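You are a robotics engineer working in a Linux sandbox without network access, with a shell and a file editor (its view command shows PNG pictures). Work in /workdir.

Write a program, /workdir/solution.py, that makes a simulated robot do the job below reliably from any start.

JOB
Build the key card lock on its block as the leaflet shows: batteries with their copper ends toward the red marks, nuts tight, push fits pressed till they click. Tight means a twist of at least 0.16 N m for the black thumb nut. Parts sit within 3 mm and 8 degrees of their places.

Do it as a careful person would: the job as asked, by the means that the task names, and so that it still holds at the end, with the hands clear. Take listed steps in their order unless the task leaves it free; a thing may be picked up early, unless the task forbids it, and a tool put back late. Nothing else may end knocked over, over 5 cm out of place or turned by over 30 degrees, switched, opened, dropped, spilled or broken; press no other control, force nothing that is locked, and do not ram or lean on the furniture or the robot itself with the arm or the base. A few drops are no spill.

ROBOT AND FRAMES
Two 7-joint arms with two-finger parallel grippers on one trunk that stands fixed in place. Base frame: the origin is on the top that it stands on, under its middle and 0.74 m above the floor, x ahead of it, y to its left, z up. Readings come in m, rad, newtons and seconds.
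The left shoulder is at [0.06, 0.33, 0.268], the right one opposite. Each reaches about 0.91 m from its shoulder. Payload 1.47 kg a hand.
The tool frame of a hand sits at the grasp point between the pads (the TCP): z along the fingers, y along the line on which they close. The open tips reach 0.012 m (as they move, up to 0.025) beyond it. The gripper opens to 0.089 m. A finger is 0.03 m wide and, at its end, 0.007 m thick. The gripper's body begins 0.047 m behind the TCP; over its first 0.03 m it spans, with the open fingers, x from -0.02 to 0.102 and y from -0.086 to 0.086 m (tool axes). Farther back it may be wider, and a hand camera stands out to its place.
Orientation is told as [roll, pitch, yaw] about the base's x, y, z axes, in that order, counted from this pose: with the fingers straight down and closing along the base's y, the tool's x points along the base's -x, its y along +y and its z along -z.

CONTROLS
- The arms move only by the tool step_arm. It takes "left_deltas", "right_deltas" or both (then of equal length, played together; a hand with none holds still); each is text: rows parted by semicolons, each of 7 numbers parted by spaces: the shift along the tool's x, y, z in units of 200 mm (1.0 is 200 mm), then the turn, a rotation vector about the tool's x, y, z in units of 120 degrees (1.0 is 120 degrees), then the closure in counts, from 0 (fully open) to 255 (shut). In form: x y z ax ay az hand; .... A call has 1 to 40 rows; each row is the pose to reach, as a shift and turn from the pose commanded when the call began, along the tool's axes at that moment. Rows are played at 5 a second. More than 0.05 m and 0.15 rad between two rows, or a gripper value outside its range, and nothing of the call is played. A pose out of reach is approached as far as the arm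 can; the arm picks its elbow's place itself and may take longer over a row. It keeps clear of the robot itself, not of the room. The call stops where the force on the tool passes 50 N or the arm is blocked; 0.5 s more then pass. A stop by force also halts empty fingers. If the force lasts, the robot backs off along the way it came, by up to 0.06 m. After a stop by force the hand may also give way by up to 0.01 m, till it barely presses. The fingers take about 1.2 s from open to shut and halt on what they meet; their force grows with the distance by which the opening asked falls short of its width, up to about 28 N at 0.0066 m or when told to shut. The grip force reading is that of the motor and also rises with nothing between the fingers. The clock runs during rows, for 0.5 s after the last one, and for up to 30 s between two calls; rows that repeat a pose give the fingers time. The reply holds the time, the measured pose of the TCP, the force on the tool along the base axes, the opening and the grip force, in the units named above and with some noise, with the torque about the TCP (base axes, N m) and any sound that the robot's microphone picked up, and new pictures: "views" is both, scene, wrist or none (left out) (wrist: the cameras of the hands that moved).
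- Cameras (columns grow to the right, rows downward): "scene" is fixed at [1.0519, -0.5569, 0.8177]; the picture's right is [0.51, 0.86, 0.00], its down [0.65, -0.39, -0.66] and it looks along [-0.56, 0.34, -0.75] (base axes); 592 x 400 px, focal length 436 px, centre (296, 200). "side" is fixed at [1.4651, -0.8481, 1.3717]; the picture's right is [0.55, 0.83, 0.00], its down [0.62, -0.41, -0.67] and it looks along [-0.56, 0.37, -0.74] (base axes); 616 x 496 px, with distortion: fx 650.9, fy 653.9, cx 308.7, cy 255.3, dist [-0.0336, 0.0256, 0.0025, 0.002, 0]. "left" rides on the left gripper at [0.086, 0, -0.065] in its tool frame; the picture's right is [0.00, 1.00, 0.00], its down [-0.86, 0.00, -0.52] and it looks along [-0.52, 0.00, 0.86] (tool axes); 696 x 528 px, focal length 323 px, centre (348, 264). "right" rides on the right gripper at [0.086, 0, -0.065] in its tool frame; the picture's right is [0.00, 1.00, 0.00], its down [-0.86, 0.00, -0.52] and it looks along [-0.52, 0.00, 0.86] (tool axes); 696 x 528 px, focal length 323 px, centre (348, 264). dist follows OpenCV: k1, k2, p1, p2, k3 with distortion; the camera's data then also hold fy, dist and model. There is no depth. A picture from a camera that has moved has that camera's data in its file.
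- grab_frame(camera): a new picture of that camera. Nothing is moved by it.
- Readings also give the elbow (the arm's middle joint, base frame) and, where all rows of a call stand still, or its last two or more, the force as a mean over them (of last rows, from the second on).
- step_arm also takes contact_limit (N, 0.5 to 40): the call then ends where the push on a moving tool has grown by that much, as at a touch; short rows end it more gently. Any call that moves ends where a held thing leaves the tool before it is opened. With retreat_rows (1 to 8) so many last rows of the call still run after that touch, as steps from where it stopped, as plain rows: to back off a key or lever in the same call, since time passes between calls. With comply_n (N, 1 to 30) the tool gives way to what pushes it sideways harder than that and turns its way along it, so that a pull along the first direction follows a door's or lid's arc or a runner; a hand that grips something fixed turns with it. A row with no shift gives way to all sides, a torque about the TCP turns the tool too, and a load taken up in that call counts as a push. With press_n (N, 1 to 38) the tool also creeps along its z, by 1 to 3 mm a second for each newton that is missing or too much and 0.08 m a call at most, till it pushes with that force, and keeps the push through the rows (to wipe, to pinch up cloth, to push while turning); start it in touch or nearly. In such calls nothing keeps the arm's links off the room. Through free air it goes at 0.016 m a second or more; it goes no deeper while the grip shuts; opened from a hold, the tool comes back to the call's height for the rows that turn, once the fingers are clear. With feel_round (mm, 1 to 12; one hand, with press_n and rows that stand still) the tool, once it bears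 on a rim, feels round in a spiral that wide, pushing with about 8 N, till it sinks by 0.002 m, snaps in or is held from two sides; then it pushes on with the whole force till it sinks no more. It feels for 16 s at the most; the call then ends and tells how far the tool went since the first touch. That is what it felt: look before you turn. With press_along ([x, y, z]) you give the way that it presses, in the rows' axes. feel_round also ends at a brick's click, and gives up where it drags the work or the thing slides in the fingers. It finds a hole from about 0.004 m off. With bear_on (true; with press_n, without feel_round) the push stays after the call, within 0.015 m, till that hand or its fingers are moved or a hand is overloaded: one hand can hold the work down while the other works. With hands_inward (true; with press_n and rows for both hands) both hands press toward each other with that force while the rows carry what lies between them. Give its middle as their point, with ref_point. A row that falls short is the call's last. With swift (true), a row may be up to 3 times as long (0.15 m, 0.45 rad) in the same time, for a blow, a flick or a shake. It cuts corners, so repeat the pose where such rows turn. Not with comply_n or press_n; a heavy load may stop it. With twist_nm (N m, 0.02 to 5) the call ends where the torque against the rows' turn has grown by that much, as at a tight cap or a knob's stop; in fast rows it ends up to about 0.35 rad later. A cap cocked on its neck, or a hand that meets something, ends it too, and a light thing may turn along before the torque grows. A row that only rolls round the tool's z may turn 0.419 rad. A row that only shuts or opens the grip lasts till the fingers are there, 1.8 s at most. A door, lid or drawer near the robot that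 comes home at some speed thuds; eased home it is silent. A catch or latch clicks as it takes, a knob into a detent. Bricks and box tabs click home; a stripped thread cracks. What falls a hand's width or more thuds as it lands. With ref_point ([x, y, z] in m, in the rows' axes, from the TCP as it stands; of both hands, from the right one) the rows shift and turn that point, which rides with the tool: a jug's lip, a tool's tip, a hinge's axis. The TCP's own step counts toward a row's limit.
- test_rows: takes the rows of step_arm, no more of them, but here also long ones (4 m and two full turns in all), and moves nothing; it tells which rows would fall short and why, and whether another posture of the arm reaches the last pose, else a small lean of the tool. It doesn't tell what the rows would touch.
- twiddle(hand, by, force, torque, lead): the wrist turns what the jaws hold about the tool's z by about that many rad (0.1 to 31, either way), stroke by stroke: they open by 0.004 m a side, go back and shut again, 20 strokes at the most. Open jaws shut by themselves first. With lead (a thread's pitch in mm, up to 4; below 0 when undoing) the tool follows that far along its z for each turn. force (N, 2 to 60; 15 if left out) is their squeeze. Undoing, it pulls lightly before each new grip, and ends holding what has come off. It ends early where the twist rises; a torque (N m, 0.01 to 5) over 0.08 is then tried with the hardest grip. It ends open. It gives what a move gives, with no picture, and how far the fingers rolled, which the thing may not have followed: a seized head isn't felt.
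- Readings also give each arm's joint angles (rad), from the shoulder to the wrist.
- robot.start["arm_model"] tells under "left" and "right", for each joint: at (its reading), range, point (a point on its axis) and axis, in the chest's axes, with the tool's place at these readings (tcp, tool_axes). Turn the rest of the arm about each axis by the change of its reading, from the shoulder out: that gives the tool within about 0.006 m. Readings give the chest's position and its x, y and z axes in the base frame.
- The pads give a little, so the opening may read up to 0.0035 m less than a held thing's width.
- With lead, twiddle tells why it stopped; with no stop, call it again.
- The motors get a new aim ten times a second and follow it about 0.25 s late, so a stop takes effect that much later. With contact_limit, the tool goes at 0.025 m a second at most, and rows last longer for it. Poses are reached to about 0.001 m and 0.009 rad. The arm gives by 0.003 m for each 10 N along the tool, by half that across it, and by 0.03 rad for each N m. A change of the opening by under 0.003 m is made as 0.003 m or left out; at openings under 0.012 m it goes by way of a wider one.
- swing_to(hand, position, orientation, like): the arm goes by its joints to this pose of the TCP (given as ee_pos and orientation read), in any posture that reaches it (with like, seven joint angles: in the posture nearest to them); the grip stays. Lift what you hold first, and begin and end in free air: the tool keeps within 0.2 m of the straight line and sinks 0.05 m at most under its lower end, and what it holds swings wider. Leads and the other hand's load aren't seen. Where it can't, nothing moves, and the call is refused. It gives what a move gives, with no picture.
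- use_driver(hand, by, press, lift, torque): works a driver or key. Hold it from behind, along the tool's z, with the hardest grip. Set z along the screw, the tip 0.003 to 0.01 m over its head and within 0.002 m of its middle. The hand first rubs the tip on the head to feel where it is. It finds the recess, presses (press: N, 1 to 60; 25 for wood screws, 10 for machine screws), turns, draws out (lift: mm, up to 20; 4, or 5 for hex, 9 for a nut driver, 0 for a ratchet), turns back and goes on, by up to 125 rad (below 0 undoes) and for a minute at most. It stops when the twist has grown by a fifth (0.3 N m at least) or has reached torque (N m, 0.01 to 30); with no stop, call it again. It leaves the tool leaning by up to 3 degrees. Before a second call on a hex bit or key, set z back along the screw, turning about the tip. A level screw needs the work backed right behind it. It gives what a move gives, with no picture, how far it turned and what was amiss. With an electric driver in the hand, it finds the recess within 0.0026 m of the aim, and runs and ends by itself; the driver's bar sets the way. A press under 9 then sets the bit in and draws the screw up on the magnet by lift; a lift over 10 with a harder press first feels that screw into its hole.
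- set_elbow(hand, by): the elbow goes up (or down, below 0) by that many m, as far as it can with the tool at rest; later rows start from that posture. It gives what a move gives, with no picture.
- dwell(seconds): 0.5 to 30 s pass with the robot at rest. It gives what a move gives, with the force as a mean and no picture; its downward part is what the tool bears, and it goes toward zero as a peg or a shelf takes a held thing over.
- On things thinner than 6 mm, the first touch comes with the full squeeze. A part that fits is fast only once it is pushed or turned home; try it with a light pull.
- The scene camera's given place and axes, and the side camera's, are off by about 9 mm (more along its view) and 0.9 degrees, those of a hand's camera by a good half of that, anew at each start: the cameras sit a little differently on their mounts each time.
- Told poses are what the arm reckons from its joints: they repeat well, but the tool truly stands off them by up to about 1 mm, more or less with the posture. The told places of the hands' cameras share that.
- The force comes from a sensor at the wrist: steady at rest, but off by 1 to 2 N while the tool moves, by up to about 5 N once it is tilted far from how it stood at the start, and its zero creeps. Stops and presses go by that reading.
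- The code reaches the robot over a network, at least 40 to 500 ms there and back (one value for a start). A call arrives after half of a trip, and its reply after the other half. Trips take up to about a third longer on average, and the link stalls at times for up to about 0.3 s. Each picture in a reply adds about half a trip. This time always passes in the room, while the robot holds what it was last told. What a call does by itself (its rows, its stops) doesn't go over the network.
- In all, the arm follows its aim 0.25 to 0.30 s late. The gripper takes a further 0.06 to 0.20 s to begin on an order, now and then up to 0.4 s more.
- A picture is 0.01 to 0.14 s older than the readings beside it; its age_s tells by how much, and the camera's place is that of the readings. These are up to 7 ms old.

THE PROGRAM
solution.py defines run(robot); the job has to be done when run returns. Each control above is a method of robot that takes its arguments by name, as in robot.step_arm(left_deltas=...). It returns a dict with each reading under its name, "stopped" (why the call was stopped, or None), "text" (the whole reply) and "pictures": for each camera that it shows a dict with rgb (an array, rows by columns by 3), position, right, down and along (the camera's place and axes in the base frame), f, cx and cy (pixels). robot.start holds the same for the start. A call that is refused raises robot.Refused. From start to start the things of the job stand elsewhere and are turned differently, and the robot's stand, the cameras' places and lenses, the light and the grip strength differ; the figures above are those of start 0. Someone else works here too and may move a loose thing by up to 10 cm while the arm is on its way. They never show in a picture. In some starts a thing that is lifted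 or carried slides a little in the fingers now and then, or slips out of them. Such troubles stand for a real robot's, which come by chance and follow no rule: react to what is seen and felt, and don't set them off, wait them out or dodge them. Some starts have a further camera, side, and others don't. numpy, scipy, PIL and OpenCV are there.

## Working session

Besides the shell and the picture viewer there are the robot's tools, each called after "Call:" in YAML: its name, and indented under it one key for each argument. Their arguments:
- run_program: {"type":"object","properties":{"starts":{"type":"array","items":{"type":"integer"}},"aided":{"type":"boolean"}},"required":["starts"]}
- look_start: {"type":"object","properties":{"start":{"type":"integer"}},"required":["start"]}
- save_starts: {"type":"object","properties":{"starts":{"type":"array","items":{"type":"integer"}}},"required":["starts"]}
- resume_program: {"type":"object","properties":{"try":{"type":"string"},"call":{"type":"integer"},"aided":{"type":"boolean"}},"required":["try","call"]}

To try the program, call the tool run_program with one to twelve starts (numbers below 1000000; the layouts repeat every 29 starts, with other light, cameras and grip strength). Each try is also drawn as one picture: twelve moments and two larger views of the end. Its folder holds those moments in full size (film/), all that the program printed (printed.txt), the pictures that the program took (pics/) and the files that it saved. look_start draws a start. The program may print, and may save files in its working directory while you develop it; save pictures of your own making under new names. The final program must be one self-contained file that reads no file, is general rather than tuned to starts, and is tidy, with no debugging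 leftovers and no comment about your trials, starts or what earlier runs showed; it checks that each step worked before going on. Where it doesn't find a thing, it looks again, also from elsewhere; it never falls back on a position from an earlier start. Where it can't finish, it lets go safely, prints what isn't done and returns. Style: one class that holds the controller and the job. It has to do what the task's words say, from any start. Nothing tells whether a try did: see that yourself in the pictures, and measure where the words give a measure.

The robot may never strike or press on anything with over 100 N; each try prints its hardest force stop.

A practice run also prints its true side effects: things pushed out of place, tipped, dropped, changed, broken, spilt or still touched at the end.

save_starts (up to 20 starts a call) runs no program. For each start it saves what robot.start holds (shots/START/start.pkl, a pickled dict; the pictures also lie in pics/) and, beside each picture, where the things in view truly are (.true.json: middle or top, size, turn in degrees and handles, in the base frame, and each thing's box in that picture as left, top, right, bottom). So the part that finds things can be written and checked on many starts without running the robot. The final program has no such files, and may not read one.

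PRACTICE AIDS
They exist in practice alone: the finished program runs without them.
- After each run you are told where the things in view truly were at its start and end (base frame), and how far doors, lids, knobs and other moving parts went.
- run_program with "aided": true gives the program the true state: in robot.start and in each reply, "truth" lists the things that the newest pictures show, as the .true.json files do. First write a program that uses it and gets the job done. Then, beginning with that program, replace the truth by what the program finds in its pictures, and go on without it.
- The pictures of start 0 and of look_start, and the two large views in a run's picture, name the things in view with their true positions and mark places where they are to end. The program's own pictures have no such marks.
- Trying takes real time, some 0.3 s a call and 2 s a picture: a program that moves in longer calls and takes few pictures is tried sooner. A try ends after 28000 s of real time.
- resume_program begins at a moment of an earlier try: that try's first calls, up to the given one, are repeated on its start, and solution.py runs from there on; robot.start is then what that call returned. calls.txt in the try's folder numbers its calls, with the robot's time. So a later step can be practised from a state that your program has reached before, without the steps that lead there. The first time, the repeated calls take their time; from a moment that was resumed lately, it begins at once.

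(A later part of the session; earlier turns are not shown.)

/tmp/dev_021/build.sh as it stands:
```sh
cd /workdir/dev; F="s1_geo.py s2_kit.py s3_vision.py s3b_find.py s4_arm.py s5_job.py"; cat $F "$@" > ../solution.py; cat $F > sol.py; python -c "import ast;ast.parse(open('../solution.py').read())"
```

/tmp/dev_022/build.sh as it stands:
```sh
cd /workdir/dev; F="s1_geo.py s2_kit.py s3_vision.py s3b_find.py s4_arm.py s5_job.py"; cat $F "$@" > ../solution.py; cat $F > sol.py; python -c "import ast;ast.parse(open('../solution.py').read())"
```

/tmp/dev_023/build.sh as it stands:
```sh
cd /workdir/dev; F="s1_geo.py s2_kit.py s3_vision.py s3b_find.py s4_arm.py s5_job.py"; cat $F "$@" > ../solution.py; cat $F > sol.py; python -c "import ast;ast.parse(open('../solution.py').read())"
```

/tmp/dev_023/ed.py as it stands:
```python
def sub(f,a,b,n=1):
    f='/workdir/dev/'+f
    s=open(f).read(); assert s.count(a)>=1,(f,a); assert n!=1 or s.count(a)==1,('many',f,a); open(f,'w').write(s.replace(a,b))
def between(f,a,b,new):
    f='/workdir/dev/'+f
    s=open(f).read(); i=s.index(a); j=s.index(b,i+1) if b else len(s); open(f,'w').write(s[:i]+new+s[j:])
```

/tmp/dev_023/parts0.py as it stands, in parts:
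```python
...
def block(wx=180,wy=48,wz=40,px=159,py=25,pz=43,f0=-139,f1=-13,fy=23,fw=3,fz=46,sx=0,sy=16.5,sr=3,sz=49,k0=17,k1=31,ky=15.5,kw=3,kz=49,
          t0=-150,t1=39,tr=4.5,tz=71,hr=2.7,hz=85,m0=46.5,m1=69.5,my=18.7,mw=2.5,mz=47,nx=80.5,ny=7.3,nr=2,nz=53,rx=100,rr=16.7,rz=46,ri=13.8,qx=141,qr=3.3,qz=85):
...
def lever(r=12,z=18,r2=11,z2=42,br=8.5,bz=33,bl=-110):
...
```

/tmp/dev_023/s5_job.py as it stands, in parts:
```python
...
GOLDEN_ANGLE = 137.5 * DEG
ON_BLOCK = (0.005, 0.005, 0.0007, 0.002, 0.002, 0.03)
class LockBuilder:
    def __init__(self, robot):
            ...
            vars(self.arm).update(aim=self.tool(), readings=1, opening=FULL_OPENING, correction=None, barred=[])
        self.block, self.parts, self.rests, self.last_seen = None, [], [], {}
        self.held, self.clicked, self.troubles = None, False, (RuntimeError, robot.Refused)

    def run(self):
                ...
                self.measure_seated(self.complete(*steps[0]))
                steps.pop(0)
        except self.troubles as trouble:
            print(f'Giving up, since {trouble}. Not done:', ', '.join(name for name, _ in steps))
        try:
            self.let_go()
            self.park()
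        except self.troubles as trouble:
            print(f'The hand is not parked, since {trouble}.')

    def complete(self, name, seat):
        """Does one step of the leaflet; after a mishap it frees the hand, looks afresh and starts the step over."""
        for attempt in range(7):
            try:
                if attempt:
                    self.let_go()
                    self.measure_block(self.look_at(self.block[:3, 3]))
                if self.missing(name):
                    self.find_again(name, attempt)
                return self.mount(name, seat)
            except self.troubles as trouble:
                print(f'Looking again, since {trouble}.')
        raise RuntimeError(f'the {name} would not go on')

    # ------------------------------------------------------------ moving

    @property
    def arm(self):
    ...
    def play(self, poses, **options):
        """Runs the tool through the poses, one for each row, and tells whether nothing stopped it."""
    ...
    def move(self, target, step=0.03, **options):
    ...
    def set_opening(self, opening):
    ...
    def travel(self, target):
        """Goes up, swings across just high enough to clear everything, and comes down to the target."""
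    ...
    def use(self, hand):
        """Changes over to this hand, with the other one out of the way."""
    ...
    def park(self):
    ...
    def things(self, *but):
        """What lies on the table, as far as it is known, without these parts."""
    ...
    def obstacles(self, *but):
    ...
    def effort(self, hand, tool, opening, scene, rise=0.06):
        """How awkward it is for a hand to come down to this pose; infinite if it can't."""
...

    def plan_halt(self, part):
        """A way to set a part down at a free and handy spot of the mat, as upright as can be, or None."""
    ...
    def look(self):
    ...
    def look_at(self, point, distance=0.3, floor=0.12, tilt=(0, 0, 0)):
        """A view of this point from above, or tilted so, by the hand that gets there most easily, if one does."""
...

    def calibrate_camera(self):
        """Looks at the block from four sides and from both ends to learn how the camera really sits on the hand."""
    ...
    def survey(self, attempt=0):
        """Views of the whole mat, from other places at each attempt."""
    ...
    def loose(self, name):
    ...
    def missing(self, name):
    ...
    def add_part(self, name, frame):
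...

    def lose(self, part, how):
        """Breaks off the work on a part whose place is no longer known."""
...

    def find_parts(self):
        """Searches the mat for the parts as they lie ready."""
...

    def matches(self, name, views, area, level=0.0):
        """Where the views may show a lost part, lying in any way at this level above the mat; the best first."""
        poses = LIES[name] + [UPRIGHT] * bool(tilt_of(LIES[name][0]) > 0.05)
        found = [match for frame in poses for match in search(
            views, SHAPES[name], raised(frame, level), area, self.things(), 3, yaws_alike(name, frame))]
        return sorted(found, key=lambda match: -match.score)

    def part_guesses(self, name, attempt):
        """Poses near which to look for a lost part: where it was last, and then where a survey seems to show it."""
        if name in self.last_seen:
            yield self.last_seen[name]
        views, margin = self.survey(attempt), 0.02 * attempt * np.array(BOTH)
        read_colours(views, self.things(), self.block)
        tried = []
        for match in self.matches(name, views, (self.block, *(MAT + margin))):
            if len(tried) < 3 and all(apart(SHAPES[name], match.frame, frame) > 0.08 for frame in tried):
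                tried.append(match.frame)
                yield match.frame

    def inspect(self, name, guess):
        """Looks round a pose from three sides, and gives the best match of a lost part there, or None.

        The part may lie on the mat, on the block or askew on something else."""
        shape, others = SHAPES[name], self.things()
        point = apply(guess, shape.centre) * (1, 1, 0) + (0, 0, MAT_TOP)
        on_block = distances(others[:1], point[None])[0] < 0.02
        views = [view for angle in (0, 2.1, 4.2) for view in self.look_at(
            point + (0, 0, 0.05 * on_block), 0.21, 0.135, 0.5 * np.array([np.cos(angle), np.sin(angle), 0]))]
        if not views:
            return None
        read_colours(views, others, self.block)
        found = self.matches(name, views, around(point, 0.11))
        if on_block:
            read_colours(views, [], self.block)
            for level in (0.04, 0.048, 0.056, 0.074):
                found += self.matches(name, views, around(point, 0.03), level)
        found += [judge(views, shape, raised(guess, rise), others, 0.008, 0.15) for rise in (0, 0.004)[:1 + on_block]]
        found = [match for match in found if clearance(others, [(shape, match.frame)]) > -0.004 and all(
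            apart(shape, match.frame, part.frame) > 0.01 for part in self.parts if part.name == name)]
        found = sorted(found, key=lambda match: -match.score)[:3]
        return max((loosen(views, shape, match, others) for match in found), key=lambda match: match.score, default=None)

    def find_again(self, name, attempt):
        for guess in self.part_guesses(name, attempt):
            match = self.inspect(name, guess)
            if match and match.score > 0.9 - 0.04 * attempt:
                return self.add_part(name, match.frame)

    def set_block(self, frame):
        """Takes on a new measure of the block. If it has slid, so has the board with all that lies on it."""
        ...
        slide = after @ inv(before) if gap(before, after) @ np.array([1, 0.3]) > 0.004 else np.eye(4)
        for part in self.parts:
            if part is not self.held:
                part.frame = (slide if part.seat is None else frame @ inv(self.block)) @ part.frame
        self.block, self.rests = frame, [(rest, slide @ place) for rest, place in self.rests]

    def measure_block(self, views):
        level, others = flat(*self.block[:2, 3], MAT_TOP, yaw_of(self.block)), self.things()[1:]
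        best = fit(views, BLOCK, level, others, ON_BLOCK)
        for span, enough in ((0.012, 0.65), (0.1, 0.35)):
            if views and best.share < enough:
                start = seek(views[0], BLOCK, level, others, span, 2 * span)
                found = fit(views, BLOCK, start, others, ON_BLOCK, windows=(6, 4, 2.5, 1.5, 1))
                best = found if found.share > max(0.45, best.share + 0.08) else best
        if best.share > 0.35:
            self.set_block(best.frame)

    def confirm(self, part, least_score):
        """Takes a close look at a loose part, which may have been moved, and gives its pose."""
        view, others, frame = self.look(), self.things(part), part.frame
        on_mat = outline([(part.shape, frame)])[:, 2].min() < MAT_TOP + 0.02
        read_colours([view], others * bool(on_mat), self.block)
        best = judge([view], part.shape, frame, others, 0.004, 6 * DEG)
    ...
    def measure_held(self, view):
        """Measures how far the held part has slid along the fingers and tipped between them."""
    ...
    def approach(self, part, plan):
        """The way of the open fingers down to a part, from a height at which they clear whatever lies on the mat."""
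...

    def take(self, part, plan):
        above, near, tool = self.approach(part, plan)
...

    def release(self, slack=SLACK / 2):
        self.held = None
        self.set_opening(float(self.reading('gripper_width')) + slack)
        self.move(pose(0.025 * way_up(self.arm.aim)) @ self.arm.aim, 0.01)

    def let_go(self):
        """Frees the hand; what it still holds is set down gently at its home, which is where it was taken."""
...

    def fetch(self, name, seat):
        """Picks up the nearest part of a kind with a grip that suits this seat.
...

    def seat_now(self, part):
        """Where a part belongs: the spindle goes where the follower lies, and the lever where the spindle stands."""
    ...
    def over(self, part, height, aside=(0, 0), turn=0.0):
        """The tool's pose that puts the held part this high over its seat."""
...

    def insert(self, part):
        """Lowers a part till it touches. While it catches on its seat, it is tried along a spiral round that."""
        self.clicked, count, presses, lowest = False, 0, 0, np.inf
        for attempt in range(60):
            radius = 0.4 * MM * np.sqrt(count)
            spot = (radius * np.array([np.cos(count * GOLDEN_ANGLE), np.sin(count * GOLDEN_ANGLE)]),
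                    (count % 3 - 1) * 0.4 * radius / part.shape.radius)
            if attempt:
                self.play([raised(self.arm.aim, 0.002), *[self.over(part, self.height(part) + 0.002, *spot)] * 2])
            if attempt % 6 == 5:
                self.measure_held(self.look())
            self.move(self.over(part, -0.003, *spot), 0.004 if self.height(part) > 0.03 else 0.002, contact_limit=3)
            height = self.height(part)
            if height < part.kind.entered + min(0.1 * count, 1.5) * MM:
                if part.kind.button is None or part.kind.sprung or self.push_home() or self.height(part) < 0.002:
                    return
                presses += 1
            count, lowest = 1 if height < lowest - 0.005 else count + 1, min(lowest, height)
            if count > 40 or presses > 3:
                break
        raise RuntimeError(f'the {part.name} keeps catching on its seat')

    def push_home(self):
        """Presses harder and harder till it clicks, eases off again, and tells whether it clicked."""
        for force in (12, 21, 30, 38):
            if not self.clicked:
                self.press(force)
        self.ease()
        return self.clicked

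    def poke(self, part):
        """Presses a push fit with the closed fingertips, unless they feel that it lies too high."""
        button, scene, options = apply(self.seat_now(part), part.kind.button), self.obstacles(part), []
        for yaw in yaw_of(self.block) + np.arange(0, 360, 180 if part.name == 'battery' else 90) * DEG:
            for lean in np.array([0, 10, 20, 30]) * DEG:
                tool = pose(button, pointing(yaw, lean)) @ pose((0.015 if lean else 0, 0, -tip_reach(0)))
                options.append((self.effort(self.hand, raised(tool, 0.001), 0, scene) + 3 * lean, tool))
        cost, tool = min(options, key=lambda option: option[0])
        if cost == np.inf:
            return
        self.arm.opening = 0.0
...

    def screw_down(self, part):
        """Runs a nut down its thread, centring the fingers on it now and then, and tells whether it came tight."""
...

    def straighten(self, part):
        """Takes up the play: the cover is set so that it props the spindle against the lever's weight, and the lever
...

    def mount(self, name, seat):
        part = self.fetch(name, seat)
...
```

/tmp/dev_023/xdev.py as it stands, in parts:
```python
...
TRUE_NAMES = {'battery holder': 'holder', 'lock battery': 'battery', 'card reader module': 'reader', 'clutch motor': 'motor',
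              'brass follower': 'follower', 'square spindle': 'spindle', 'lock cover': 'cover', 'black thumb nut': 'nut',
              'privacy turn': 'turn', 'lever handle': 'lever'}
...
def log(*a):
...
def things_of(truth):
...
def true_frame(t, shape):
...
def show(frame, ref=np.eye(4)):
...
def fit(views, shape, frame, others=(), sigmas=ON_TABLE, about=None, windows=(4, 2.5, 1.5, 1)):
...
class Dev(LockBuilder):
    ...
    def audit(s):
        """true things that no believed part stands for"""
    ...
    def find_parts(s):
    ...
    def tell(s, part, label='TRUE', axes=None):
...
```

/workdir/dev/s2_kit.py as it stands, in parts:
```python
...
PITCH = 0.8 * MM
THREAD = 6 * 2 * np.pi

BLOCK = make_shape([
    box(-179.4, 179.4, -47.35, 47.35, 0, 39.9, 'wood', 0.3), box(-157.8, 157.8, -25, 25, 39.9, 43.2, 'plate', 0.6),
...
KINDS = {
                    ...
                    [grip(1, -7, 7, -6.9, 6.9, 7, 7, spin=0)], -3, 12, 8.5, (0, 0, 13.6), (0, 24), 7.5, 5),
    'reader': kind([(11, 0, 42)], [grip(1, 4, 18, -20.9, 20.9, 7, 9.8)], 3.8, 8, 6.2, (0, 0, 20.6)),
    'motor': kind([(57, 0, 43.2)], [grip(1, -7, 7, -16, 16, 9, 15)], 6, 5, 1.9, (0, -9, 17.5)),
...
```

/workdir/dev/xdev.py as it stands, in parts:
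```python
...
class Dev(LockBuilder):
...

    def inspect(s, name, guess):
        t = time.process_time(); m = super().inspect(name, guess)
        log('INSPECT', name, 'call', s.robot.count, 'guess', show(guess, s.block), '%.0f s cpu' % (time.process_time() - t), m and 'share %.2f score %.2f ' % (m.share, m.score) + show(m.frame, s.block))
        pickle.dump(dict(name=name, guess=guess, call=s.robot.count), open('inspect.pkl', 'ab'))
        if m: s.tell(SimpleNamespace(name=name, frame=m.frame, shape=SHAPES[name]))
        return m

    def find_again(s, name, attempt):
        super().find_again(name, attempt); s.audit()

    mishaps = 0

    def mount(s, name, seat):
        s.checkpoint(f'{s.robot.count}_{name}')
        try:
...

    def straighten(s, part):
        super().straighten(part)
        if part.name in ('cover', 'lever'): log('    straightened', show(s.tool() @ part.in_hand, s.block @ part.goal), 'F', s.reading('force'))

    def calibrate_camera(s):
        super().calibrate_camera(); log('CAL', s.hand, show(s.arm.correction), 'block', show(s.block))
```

```bash
cd /workdir && sed -n 283,290p dev/s5_job.py; python3 - <<'E'
import sys; sys.path.insert(0,'/workdir/dev')
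from ed import *
f='s5_job.py'
sub(f,'''                steps.pop(0)
        except''','''                steps.pop(0)
        except''')
between(f,'    def complete(self','    # ------------------------------------------------------------ moving','''    def complete(self, name, seat):
        """Does one step of the leaflet; after a mishap it frees the hand, looks afresh and starts the step over."""
        for attempt in range(8):
            try:
                if attempt:
                    self.let_go()
                    self.measure_block(self.look_at(self.block[:3, 3]))
                    self.forget_moved(self.survey(attempt))
                for other in KINDS:
                    if self.missing(other) and (attempt or other == name):
                        self.find_again(other, attempt)
                return self.mount(name, seat)
            except self.troubles as trouble:
                print(f'Looking again, since {trouble}.')
        raise RuntimeError(f'the {name} would not go on')

''')
between(f,'    def lose(self','    def find_parts','''    def forget(self, part):
        self.parts = [other for other in self.parts if other is not part]
        self.last_seen[part.name] = part.frame

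    def lose(self, part, how):
        """Breaks off the work on a part whose place is no longer known."""
        self.forget(part)
        raise RuntimeError(f'the {part.name} {how}')

    def forget_moved(self, views):
        for part in [part for part in self.parts if part.seat is None and views]:
            others = self.things(part)
            read_colours(views, without_rests(others, part.name), self.block)
            near = best_views(views, outline([(part.shape, part.frame)]))
            if judge(near, part.shape, part.frame, others, 0.002, 0).score < 0.75:
                self.forget(part)

''')
between(f,'    def part_guesses','    def set_block','''    def part_guesses(self, name, attempt):
        """Poses near which to look for a lost part: where it was last, and then where a survey seems to show it."""
        if name in self.last_seen:
            yield self.last_seen[name]
        views, margin, tried = self.survey(attempt), 0.015 * attempt * np.array(BOTH), []
        read_colours(views, without_rests(self.things(), name), self.block)
        for match in self.matches(name, views, (self.block, *(MAT + margin))):
            if len(tried) < 4 and all(apart(SHAPES[name], match.frame, frame) > 0.08 for frame in tried):
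                tried.append(match.frame)
                yield match.frame

    def inspect(self, name, guess):
        """Looks round a pose from three sides, and gives the best matches of a lost part there.

        The part may lie on the mat, on the block or askew on something else."""
        shape, others = SHAPES[name], self.things()
        point = apply(guess, shape.centre) * (1, 1, 0) + (0, 0, MAT_TOP)
        on_block = distances(others[:1], point[None])[0] < 0.02
        views = [view for angle in (0, 2.1, 4.2) for view in self.look_at(
            point + (0, 0, 0.05 * on_block), 0.21, 0.135, 0.5 * np.array([np.cos(angle), np.sin(angle), 0]))]
        if not views:
            return []
        read_colours(views, without_rests(others, name), self.block)
        found = self.matches(name, views, around(point, 0.11))
        if on_block:
            read_colours(views, [], self.block)
            for level in (0.04, 0.048, 0.056, 0.074):
                found += self.matches(name, views, around(point, 0.03), level)
        found += [judge(views, shape, raised(guess, rise), others, 0.008, 0.15) for rise in (0, 0.004)[:1 + on_block]]
        return self.possible(name, [loosen(views, shape, match, others) for match in self.possible(name, found)[:3]])

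    def find_again(self, name, attempt):
        """Looks for a lost part; the longer that takes, the poorer a match will do."""
        found = []
        for count, guess in enumerate(self.part_guesses(name, attempt)):
            found = self.possible(name, found + self.inspect(name, guess))
            if found and min(found[0].score, 1.7 * found[0].share) > 1.05 - 0.05 * count - 0.02 * attempt:
                return self.add_part(name, found[0].frame)

''')
sub(f,'''    def matches(self, name, views, area, level=0.0):
        """Where the views may show a lost part, lying in any way at this level above the mat; the best first."""
''','''    def possible(self, name, found):
        """Those of the matches of a lost part that don't lie inside something else, the best first."""
        shape, scene = SHAPES[name], without_rests(self.obstacles(), name)
        found = [match for match in found if clearance(scene, [(shape, match.frame)]) > -0.004 and all(
            apart(shape, match.frame, part.frame) > 0.01 for part in self.parts if part.name == name)]
        return sorted(found, key=lambda match: -match.score)

    def matches(self, name, views, area, level=0.0):
        """Where the views may show a lost part, lying in any way at this level above the mat."""
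''')
sub(f,'''        found = [match for frame in poses for match in search(
            views, SHAPES[name], raised(frame, level), area, self.things(), 3, yaws_alike(name, frame))]
        return sorted(found, key=lambda match: -match.score)
''','''        return self.possible(name, [match for frame in poses for match in search(
            views, SHAPES[name], raised(frame, level), area, self.things(), 3, yaws_alike(name, frame))])
''')
between(f,'    def measure_block','    def confirm','''    def measure_block(self, views):
        """Measures the block afresh. It is taken to have slid only if it shows much better elsewhere."""
        level, others = flat(*self.block[:2, 3], MAT_TOP, yaw_of(self.block)), self.things()[1:]
        best = fit(views, BLOCK, level, others, ON_BLOCK)
        for span, enough in ((0.012, 0.65), (0.1, 0.4)):
            if views and best.share < enough:
                start = seek(views[0], BLOCK, level, others, span, 2 * span)
                found = fit(views, BLOCK, start, others, ON_BLOCK, windows=(6, 4, 2.5, 1.5, 1))
                best = found if found.share > max(0.6, best.share + 0.15) else best
        if best.share > 0.5:
            self.set_block(best.frame)

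''')
sub(f,'read_colours([view], others * bool(on_mat), self.block)','read_colours([view], without_rests(others, part.name) if on_mat else [], self.block)')
between(f,'    def take(self','    def release','''    def reach_round(self, part, plan):
        """Lowers the open fingers round a part, and tells whether they got there without touching anything."""
        above, near, tool = self.approach(part, plan)
        return self.move(above) and self.play(line(above, near) + line(near, tool) + [tool], contact_limit=6)

    def hover(self, part, plan):
        self.use(plan.hand)
        self.arm.opening = plan.grip.width + plan.slack
        self.travel(self.approach(part, plan)[0])

    def take(self, part, plan):
        if not self.reach_round(part, plan):
            self.cramped.add(part.name)
            self.lose(part, 'has something in the way of the fingers')
        if apart(part.shape, self.confirm(part, 0.36), part.frame) > 0.003:
            self.lose(part, 'has been moved')
        if abs(self.set_opening(plan.grip.width - 0.012) - plan.grip.width) > 2.5 * MM:
            self.lose(part, 'was missed by the fingers')
        part.grip, part.in_hand = plan.grip, squeezed(plan.grip, inv(self.tool()) @ part.frame)
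        part.home, self.held = self.tool() @ part.in_hand, part
        self.move(raised(self.arm.aim, 0.022), 0.008)

''')
between(f,'    def fetch(self','    def seat_now','''    def touch(self, tool):
        """Comes down to this pose with the closed fingertips till they touch, and tells how high above it that is."""
        self.arm.opening, above = 0.0, raised(tool, 0.018)
        if gap(self.arm.aim, above) @ np.array([5, 1]) < 0.45:
            self.play(line(self.arm.aim, above, 0.008) + [above] * 4)
        else:
            self.travel(above)
        self.move(raised(tool, -0.002), 0.003, contact_limit=3)
        return self.tool()[2, 3] - tool[2, 3]

    def drag(self, part):
        """Slides a hemmed-in part toward free room with the closed fingertips on its top, if that can be done."""
        scene, top = self.obstacles(part), apply(part.frame, part.shape.centre)
        top[2] = outline([(part.shape, part.frame)])[:, 2].max()

        def room(shift):
            inside = np.min((MAT - apply(inv(self.block), top + shift)[:2, None]) * BOTH)
            return min(clearance(scene, [(part.shape, pose(shift) @ part.frame)]), inside)

        shifts = [rot((0, 0, yaw * DEG))[0] * length for yaw in range(0, 360, 20) for length in (0.012, 0.024)]
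        shifts = [shift for shift in shifts if min(room(shift * share) for share in (0.3, 0.6, 1)) > min(0, room(0 * top))]
        shift = max(shifts, key=room, default=None)
        tool = None if shift is None else self.plan_touch(top, np.arctan2(shift[1], shift[0]), 2, scene)
        if tool is not None:
            self.touch(tool)
            down = (-self.arm.aim[2, :3]).round(4).tolist()
            self.play([self.arm.aim] * 5 + line(self.arm.aim, pose(shift) @ self.arm.aim, 0.002), press_n=6, press_along=down)
            self.move(raised(self.arm.aim, 0.02), 0.005)
            part.frame = pose(shift) @ part.frame
            self.lose(part, 'had to be slid clear')

    def choose(self, name, seat):
        """The nearest loose part of a kind that can be taken straight to this seat, and the plan for that.

        If there is none, the nearest one, without a plan."""
        kind, centre = KINDS[name], SHAPES[name].centre
        parts = sorted(self.loose(name), key=lambda part: gap(part.frame, self.block @ seat)[0])
        if not parts:
            raise RuntimeError(f'the {name} is not to be seen')
        places = [self.block @ seat @ pose(centre, turn) @ pose(-centre) for turn in kind.alike]
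        for part in parts:
            plan = self.plan(part, places, MAT_TOP + seat[2, 3] + kind.floor, kind.sprung, name == 'nut')
            if plan:
                return part, plan
        return parts[0], None

    def fetch(self, name, seat):
        """Picks up a part of a kind with a grip that suits this seat.

        If no grip suits both places, the part is first set down elsewhere or slid clear of its neighbours."""
        for _ in range(3):
            part, direct = self.choose(name, seat)
            plan = direct or self.plan_halt(part)
            if plan is None or name in self.cramped:
                self.cramped.discard(name)
                self.drag(part)
            if plan is None:
                self.lose(part, 'cannot be gripped where it seems to lie')
            self.hover(part, plan)
            planned, part.frame = part.frame, self.confirm(part, 0.6)
            if name == 'nut' or gap(part.frame, planned)[1] < 0.2:
                self.take(part, plan)
                if not direct:
                    part.home = plan.place
                    self.let_go()
                    self.lose(part, 'had to be set down for a better grip')
                part.goal = inv(self.block) @ plan.place
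                return part
        raise RuntimeError(f'the {name} does not lie still')

''')
between(f,'    def insert(self','    def push_home','''    def insert(self, part):
        """Lowers a part till it touches. While it catches on its seat, it is tried along a spiral round the spot where
        it got deepest. A push fit that is held over its button is pressed home in the same grip."""
        kind, self.clicked = part.kind, False
        pushed = kind.button is not None and not kind.sprung and np.hypot(*(kind.button - part.grip.centre)[:2]) < 0.015
        middle, count, presses, lowest = np.zeros(2), 0, 0, np.inf
        for attempt in range(60):
            radius = 0.4 * MM * np.sqrt(count)
            aside = middle + radius * np.array([np.cos(count * GOLDEN_ANGLE), np.sin(count * GOLDEN_ANGLE)])
            turn = (count % 3 - 1) * 0.4 * radius / part.shape.radius
            if attempt:
                self.play([raised(self.arm.aim, 0.002), *[self.over(part, self.height(part) + 0.002, aside, turn)] * 2])
            if attempt % 6 == 5:
                self.measure_held(self.look())
            self.move(self.over(part, -0.003, aside, turn), 0.004 if self.height(part) > 0.03 else 0.002, contact_limit=3)
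            height = self.height(part)
            if height < kind.entered + min(0.1 * count, 1.5) * MM:
                if not pushed or self.push_home() or self.height(part) < 0.002:
                    return
                presses += 1
            if height < lowest - 0.8 * MM:
                middle, count = aside, 0
            count, lowest = count + 1, min(lowest, height)
            if count > 40 or presses > 3:
                break
        raise RuntimeError(f'the {part.name} keeps catching on its seat')

''')
between(f,'    def poke(self','    def screw_down','''    def poke(self, part):
        """Presses a push fit with the closed fingertips, unless they feel that it lies too high."""
        button = apply(self.seat_now(part), part.kind.button)
        tool = self.plan_touch(button, yaw_of(self.block), 2 if part.name == 'battery' else 4, self.obstacles(part))
        if tool is not None:
            if self.touch(tool) < 0.0075:
                self.push_home()
            self.move(raised(self.arm.aim, 0.025))

''')
between(f,'    def straighten(self','    def mount','''    def straighten(self, lever):
        """Closes the fingers on the lever, which hangs a little on its loose spindle, to set it square to the block."""
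        lever.frame = self.block @ lever.seat @ DROOP
        plan = self.plan(lever, [lever.frame], 0)
        if plan:
            self.hover(lever, plan)
            self.measure_block([self.look()])
            if self.reach_round(lever, plan):
                self.set_opening(plan.grip.width - 0.003)
            self.release()

''')
sub(f,'''        self.held = None
        self.straighten(part)
''','''        self.held = None
''')
sub(f,'''    def plan_halt(self''','''    def plan_touch(self, point, yaw, yaws, scene):
        """The easiest pose with the closed fingertips on a point, in one of so many yaws round the clock, or None."""
        options = []
        for turn in np.arange(yaws) * 2 * np.pi / yaws:
            for lean in np.array([0, 10, 20, 30]) * DEG:
                tool = pose(point, pointing(yaw + turn, lean)) @ pose((0.015 if lean else 0, 0, -tip_reach(0)))
                options.append((self.effort(self.hand, raised(tool, 0.001), 0, scene) + 3 * lean, tool))
        cost, tool = min(options, key=lambda option: option[0])
        return tool if cost < np.inf else None

    def plan_halt(self''')
sub(f,'''        try:
            self.let_go()
            self.park()
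''','''        try:
            for part in self.parts:
                if part.name == 'lever' and part.seat is not None:
                    self.straighten(part)
            self.let_go()
            self.park()
''')
sub(f,'''        self.block, self.parts, self.rests, self.last_seen = None, [], [], {}
''','''        self.block, self.parts, self.rests, self.last_seen, self.cramped = None, [], [], {}, set()
''')
sub('s2_kit.py',"3.8, 8, 6.2, (0, 0, 20.6)","3.8, 8, 6.7, (0, 0, 20.6)")
sub('s2_kit.py',"THREAD = 6 * 2 * np.pi\n","THREAD = 6 * 2 * np.pi\nDROOP = pose((0, -2 * MM, 0.6 * MM), (5 * DEG, 0, 0))\n")
f='xdev.py'
between(f,'    def inspect(s','    def find_again','''    def inspect(s, name, guess):
        t = time.process_time(); ms = super().inspect(name, guess)
        log('INSPECT', name, 'call', s.robot.count, 'guess', show(guess, s.block), '%.0f s cpu' % (time.process_time() - t), *['%.2f/%.2f' % (m.share, m.score) for m in ms], ms and show(ms[0].frame, s.block))
        pickle.dump(dict(name=name, guess=guess, call=s.robot.count), open('inspect.pkl', 'ab'))
        if ms: s.tell(SimpleNamespace(name=name, frame=ms[0].frame, shape=SHAPES[name]))
        return ms

    def forget(s, part):
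        log('    FORGET', part.name); super().forget(part)

    def drag(s, part):
        log('DRAG', part.name, show(part.frame, s.block)); super().drag(part)

''')
between(f,'    def straighten(s','    def calibrate_camera','''    def straighten(s, part):
        super().straighten(part); s.move(raised(s.arm.aim, 0.03)); s.robot.grab_frame(camera='scene'); s.final()

    def final(s):
        T = things_of(s.robot.truth); b = [t for t in T if t['name'] == 'lock test block']; out = []
        for t in T * bool(b):
            n = TRUE_NAMES.get(t['name'])
            if n:
                c = apply(inv(true_frame(b[0], BLOCK)), t['centre']); d = min((c - apply(f, SHAPES[n].centre) for f in KINDS[n].seats), key=np.linalg.norm) / MM
                out.append('%s %.1f %.1f %.1f y%d t%d' % (n, *d, t['yaw'] - b[0]['yaw'], t['tilt']))
        log('FINAL', ' | '.join(out))

''')
E
sh dev/build.sh xdev.py /tmp/x1.py; python3 -m pyflakes solution.py 2>/dev/null | head; cat /tmp/x2.py | head -60; cat dev/t_plan.py
```

```text
    def look_at(self, point, distance=0.3, floor=0.12, tilt=(0, 0, 0)):
        """A view of this point from above, or tilted so, by the hand that gets there most easily, if one does."""
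        options = []
        for yaw in np.arange(0, 360, 30) * DEG:
            for lean in np.array([-15, 0, 20, 35]) * DEG:
                turn = pointing(yaw, lean)
                ray = turn @ CAMERA[:3, :3] @ (0, -0.196, 0.981)
                tool = pose(point - distance * ray - turn @ CAMERA[:3, 3], turn)

def slot():
    for k in range(100):
        try: os.mkdir(f'/tmp/slots/{k}'); return k
        except FileExistsError: pass

class X(Dev):
    def touch(s, part, x, y, top, limit=3):
        a = np.array([x, y, 0]) * MM
        s.play([raised(s.arm.aim, max(0.001, top - s.height(part)))] * 2 + [s.over(part, top, a)] * 2)
        LockBuilder.move(s, s.over(part, -0.003, a), 0.002, contact_limit=limit)
        d = inv(s.block) @ part.frame; g = inv(s.block) @ s.seat_now(part)
        return (apply(d, part.shape.centre) - apply(g, part.shape.centre)) / MM

    def scan(s, part, top, span=2.0, step=0.5):
        global log
        old, log = log, lambda *a: None
        out = []
        for ax in (0, 1):
            r = [s.touch(part, *(np.eye(2)[ax] * u), top) for u in np.arange(-span, span + .01, step)]
            out.append('SCAN %s %s: ' % (part.name, 'xy'[ax]) + ' '.join('%.1f,%.1f>%.1f' % tuple(t) for t in r))
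        log = old
        for o in out: log(o)
        s.look()

    def feel(s, part, x, y, top, **k):
        log('FEEL from', s.touch(part, x, y, top))
        down = (-s.arm.aim[2, :3]).round(4).tolist(); t = s.reply['time_s']
        try: s.play([s.arm.aim] * 5, press_n=8, press_along=down, feel_round=4, **k)
        except s.robot.Refused: return
        s.where('felt %.1f s' % (s.reply['time_s'] - t)); s.look(); s.ease()

    def ease(s):
        target = raised(s.tool(), 0.3 * MM)
        angles = Rotation.from_matrix(target[:3, :3] @ DOWN).as_euler('xyz'); t = s.reply['time_s']
        try: s.note(s.robot.swing_to(hand=s.hand, position=target[:3, 3].tolist(), orientation=angles.tolist(), like=s.reading('joint angles').tolist()))
        except s.robot.Refused: s.press(1)
        s.where('eased %.1f s' % (s.reply['time_s'] - t))

    def push_home(s):
        for force in (12, 21, 30, 38):
            if not s.clicked: s.press(force)
        s.ease()

    def insert(s, part):
        top = {'cover': 0.013}.get(part.name, part.kind.entry + 0.002)
        if part.name == 'cover': s.move(s.over(part, top), 0.004, contact_limit=3); top = max(top, s.height(part) + 0.002)
        if part.name in s.scans:
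            s.scans.remove(part.name)
            s.scan(part, top)
            if part.name != 'battery':
                s.feel(part, 2, 1, top); s.feel(part, -1, -2, top)
        super().insert(part)

def run(robot):
    import traceback
    try:
        k = slot(); d = X(robot); d.clear_the_view(); d.from_truth()
        d.use(min(HANDS, key=lambda hand: np.linalg.norm(d.block[:3, 3] - d.arms[hand].points[0])))
        names = [['holder', 'battery', 'battery', 'reader'], ['reader', 'motor', 'follower', 'spindle'], ['cover', 'turn', 'nut']][k % 3]
import sys,os,json,glob,pickle,time
sys.path.insert(0,'/workdir/dev'); os.chdir('/tmp')
exec(open('/workdir/dev/sol.py').read()+open('/workdir/dev/xdev.py').read())
LOG=sys.stdout
def offline(n):
    st=pickle.load(open(f'/workdir/shots/{n}/start.pkl','rb'))
    T=json.load(open(f'/workdir/shots/0/pics/000_scene.true.json'))['things']
    B0=true_frame(T[0],BLOCK)
    b=[t for f in glob.glob(f'/workdir/shots/{n}/pics/000_*.true.json') for t in json.load(open(f))['things'] if t['name']=='lock test block'][0]
    st['truth']=T
    d=Dev(SimpleNamespace(start=st,Refused=Exception)); d.from_truth()
    M=true_frame(b,BLOCK)@inv(B0); d.block=M@d.block
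    for p in d.parts: p.frame=M@p.frame
    d.rests=[(a,M@f) for a,f in d.rests]
    d.hand=min(HANDS, key=lambda h: np.linalg.norm(d.block[:3, 3] - d.arms[h].points[0])); d.arm.correction=np.eye(4)
    return d
if __name__=='__main__':
  for n in map(int,sys.argv[1:]):
    d=offline(n); print('== start',n)
    for name,kind in KINDS.items():
        for seat in kind.seats:
            loose=[p for p in d.parts if p.name==name and p.seat is None]
            part=min(loose,key=lambda part: gap(part.frame,d.block@seat)[0]); c=part.shape.centre
            places=[d.block@seat@pose(c,t)@pose(-c) for t in kind.alike]
            p=d.plan(part,places,(d.block@seat)[2,3]+kind.floor,upright=name=='nut')
            if p: d.hand=p.hand; d.arm.correction=np.eye(4)
            part.frame=d.block@seat; part.seat=seat
```

```bash
cd /workdir && cat > /tmp/x3.py <<'E'

def slot():
    for k in range(100):
        try: os.mkdir(f'/tmp/slots/{k}'); return k
        except FileExistsError: pass

class X(Dev):
    most, longest = 100, 1100
    def mount(s, name, seat):
        try:
            part = s.fetch(name, seat); s.move(raised(s.arm.aim, 0.03)); s.measure_held(s.look()); s.tell(part, 'AFTER', s.tool())
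        except RuntimeError as e:
            log('TROUBLE', e, 'at call', s.robot.count, '%.0f s' % s.reply['time_s']); s.mishaps += 1
            if s.mishaps > 4 or s.reply['time_s'] > s.longest: raise TimeoutError
            raise
        log('FETCHED', name, '%.0f s' % s.reply['time_s']); s.let_go(); return part

    def put(s, name, up, x, y, yaw, rise):
        part = s.loose(name)[0]; old = part.frame
        for turn in (0, 30, -30, 60, -60, 90, -90, 135, -135, 180):
            plan = s.plan(part, [s.block @ flat(x * MM, y * MM, rise * MM - MAT_TOP, (yaw + turn) * DEG) @ lie(name, up)], MAT_TOP + 0.002)
            if plan: break
        else: raise RuntimeError('no plan for the set-up')
        s.hover(part, plan); part.frame = s.confirm(part, 0.6); s.take(part, plan); part.home = plan.place; s.let_go()
        s.move(raised(s.arm.aim, 0.05)); part.frame = old

    def shove(s, name, x, y):
        part = s.loose(name)[0]; shift = s.block[:3, :3] @ (x * MM, y * MM, 0)
        top = apply(part.frame, part.shape.centre); top[2] = outline([(part.shape, part.frame)])[:, 2].max()
        s.touch(s.plan_touch(top, np.arctan2(shift[1], shift[0]), 2, s.obstacles(part)))
        s.play([s.arm.aim] * 5 + line(s.arm.aim, pose(shift) @ s.arm.aim, 0.002), press_n=6, press_along=(-s.arm.aim[2, :3]).round(4).tolist())
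        s.where('shoved'); s.move(raised(s.arm.aim, 0.04), 0.01)

U = (0, 0, 1)
TESTS = [
    [('shove', 'cover', 0, 32), ('put', 'battery', U, -290, 25, 40, 0), ('put', 'turn', U, 205, -170, 70, 60)],
    [('put', 'spindle', U, 215, -180, 20, 0), ('put', 'spindle', (1, 0, 0), 240, -180, 0, 2)],
    [('put', 'lever', U, 355, -40, 0, 0), ('put', 'reader', U, -205, -205, 0, 0), ('put', 'follower', U, 220, -180, 0, 60)],
    [('put', 'nut', (1, 0, 0), -230, -208, 0, 1), ('put', 'nut', U, 215, -170, 0, 60)],
    [('put', 'motor', (1, 0, 0), -230, -208, 0, 1), ('put', 'reader', U, -260, 30, 0, 60)],
    [('shove', 'holder', 0, 33), ('put', 'motor', U, -230, 30, 0, 60), ('put', 'nut', U, 20, -117, 0, 60)],
    [('put', 'battery', U, -60, -30, 10, 65), ('put', 'follower', U, 110, -15, 0, 62)],
    [('put', 'spindle', U, 215, -170, 0, 60), ('put', 'reader', U, 10, -10, 10, 62)],
    [('put', 'lever', U, 240, -190, 90, 50), ('put', 'motor', U, -20, -117, 0, 60)],
    [('put', 'cover', U, 0, -110, 3, 40), ('put', 'holder', U, -70, -10, 8, 62), ('put', 'turn', U, 120, -117, 0, 60)],
]

def run(robot):
    import traceback
    try:
        k = slot(); d = X(robot); d.clear_the_view(); d.find_block(); d.find_parts()
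        for how, name, *a in TESTS[k % len(TESTS)]:
            log('TEST', how, name, a); d.mishaps = 0
            try:
                getattr(d, how)(name, *a); d.robot.grab_frame(camera='scene'); d.audit()
                d.complete(name, KINDS[name].seats[0])
            except (RuntimeError, TimeoutError) as e:
                log('FAILED', name, repr(e)); d.let_go()
                if d.reply['time_s'] > d.longest: break
        log('END', d.reply['time_s'])
    except Exception:
        log(traceback.format_exc()); print('EXC')
E
cp /tmp/x3.py dev/x3.py; sh dev/build.sh xdev.py /tmp/x3.py; rm -rf /tmp/slots; mkdir -m 777 /tmp/slots; python3 -c "import ast;ast.parse(open('solution.py').read())"; grep -B3 "left the tool" runs/02[1-3]_*/dev.txt | cut -c1-150 | grep -v "^--" | awk 'NR%4==3||NR%4==0' | head -50
```

```text
runs/021_start5/dev.txt-    HELD take motor off by [ 0.8 -0.7 -0.2] yaw -0 tilt 0
runs/021_start5/dev.txt:    [274 step_arm] stopped in row 4 (right hand): the held thing left the tool; the commanded pose is now the measured one
runs/021_start6/dev.txt-    HELD take battery off by [-1.7 -0.  -0.3] yaw -0 tilt 22
runs/021_start6/dev.txt:    [290 swing_to] stopped (right hand): the held thing left the tool; the commanded pose is now the measured one
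runs/021_start9/dev.txt-    UNKNOWN nut [  83.2  -194.24    6.67] yaw -1 tilt 0 size [0.022, 0.022, 0.014]
runs/021_start9/dev.txt:    [974 swing_to] stopped (left hand): the held thing left the tool; the commanded pose is now the measured one
runs/023_start71/dev.txt-    taken w 13.7 27.9 q [ 0.19 -0.41 -0.01  3.   -0.01  0.56  0.17]
runs/023_start71/dev.txt:    [122 step_arm] stopped in row 3 (right hand): the held thing left the tool; the commanded pose is now the measured one
runs/023_start71/dev.txt-    HELD mount nut off by [-0.  -0.3 -0.6] yaw 1 tilt 7
runs/023_start71/dev.txt:    [466 swing_to] stopped (right hand): the held thing left the tool; the commanded pose is now the measured one
```

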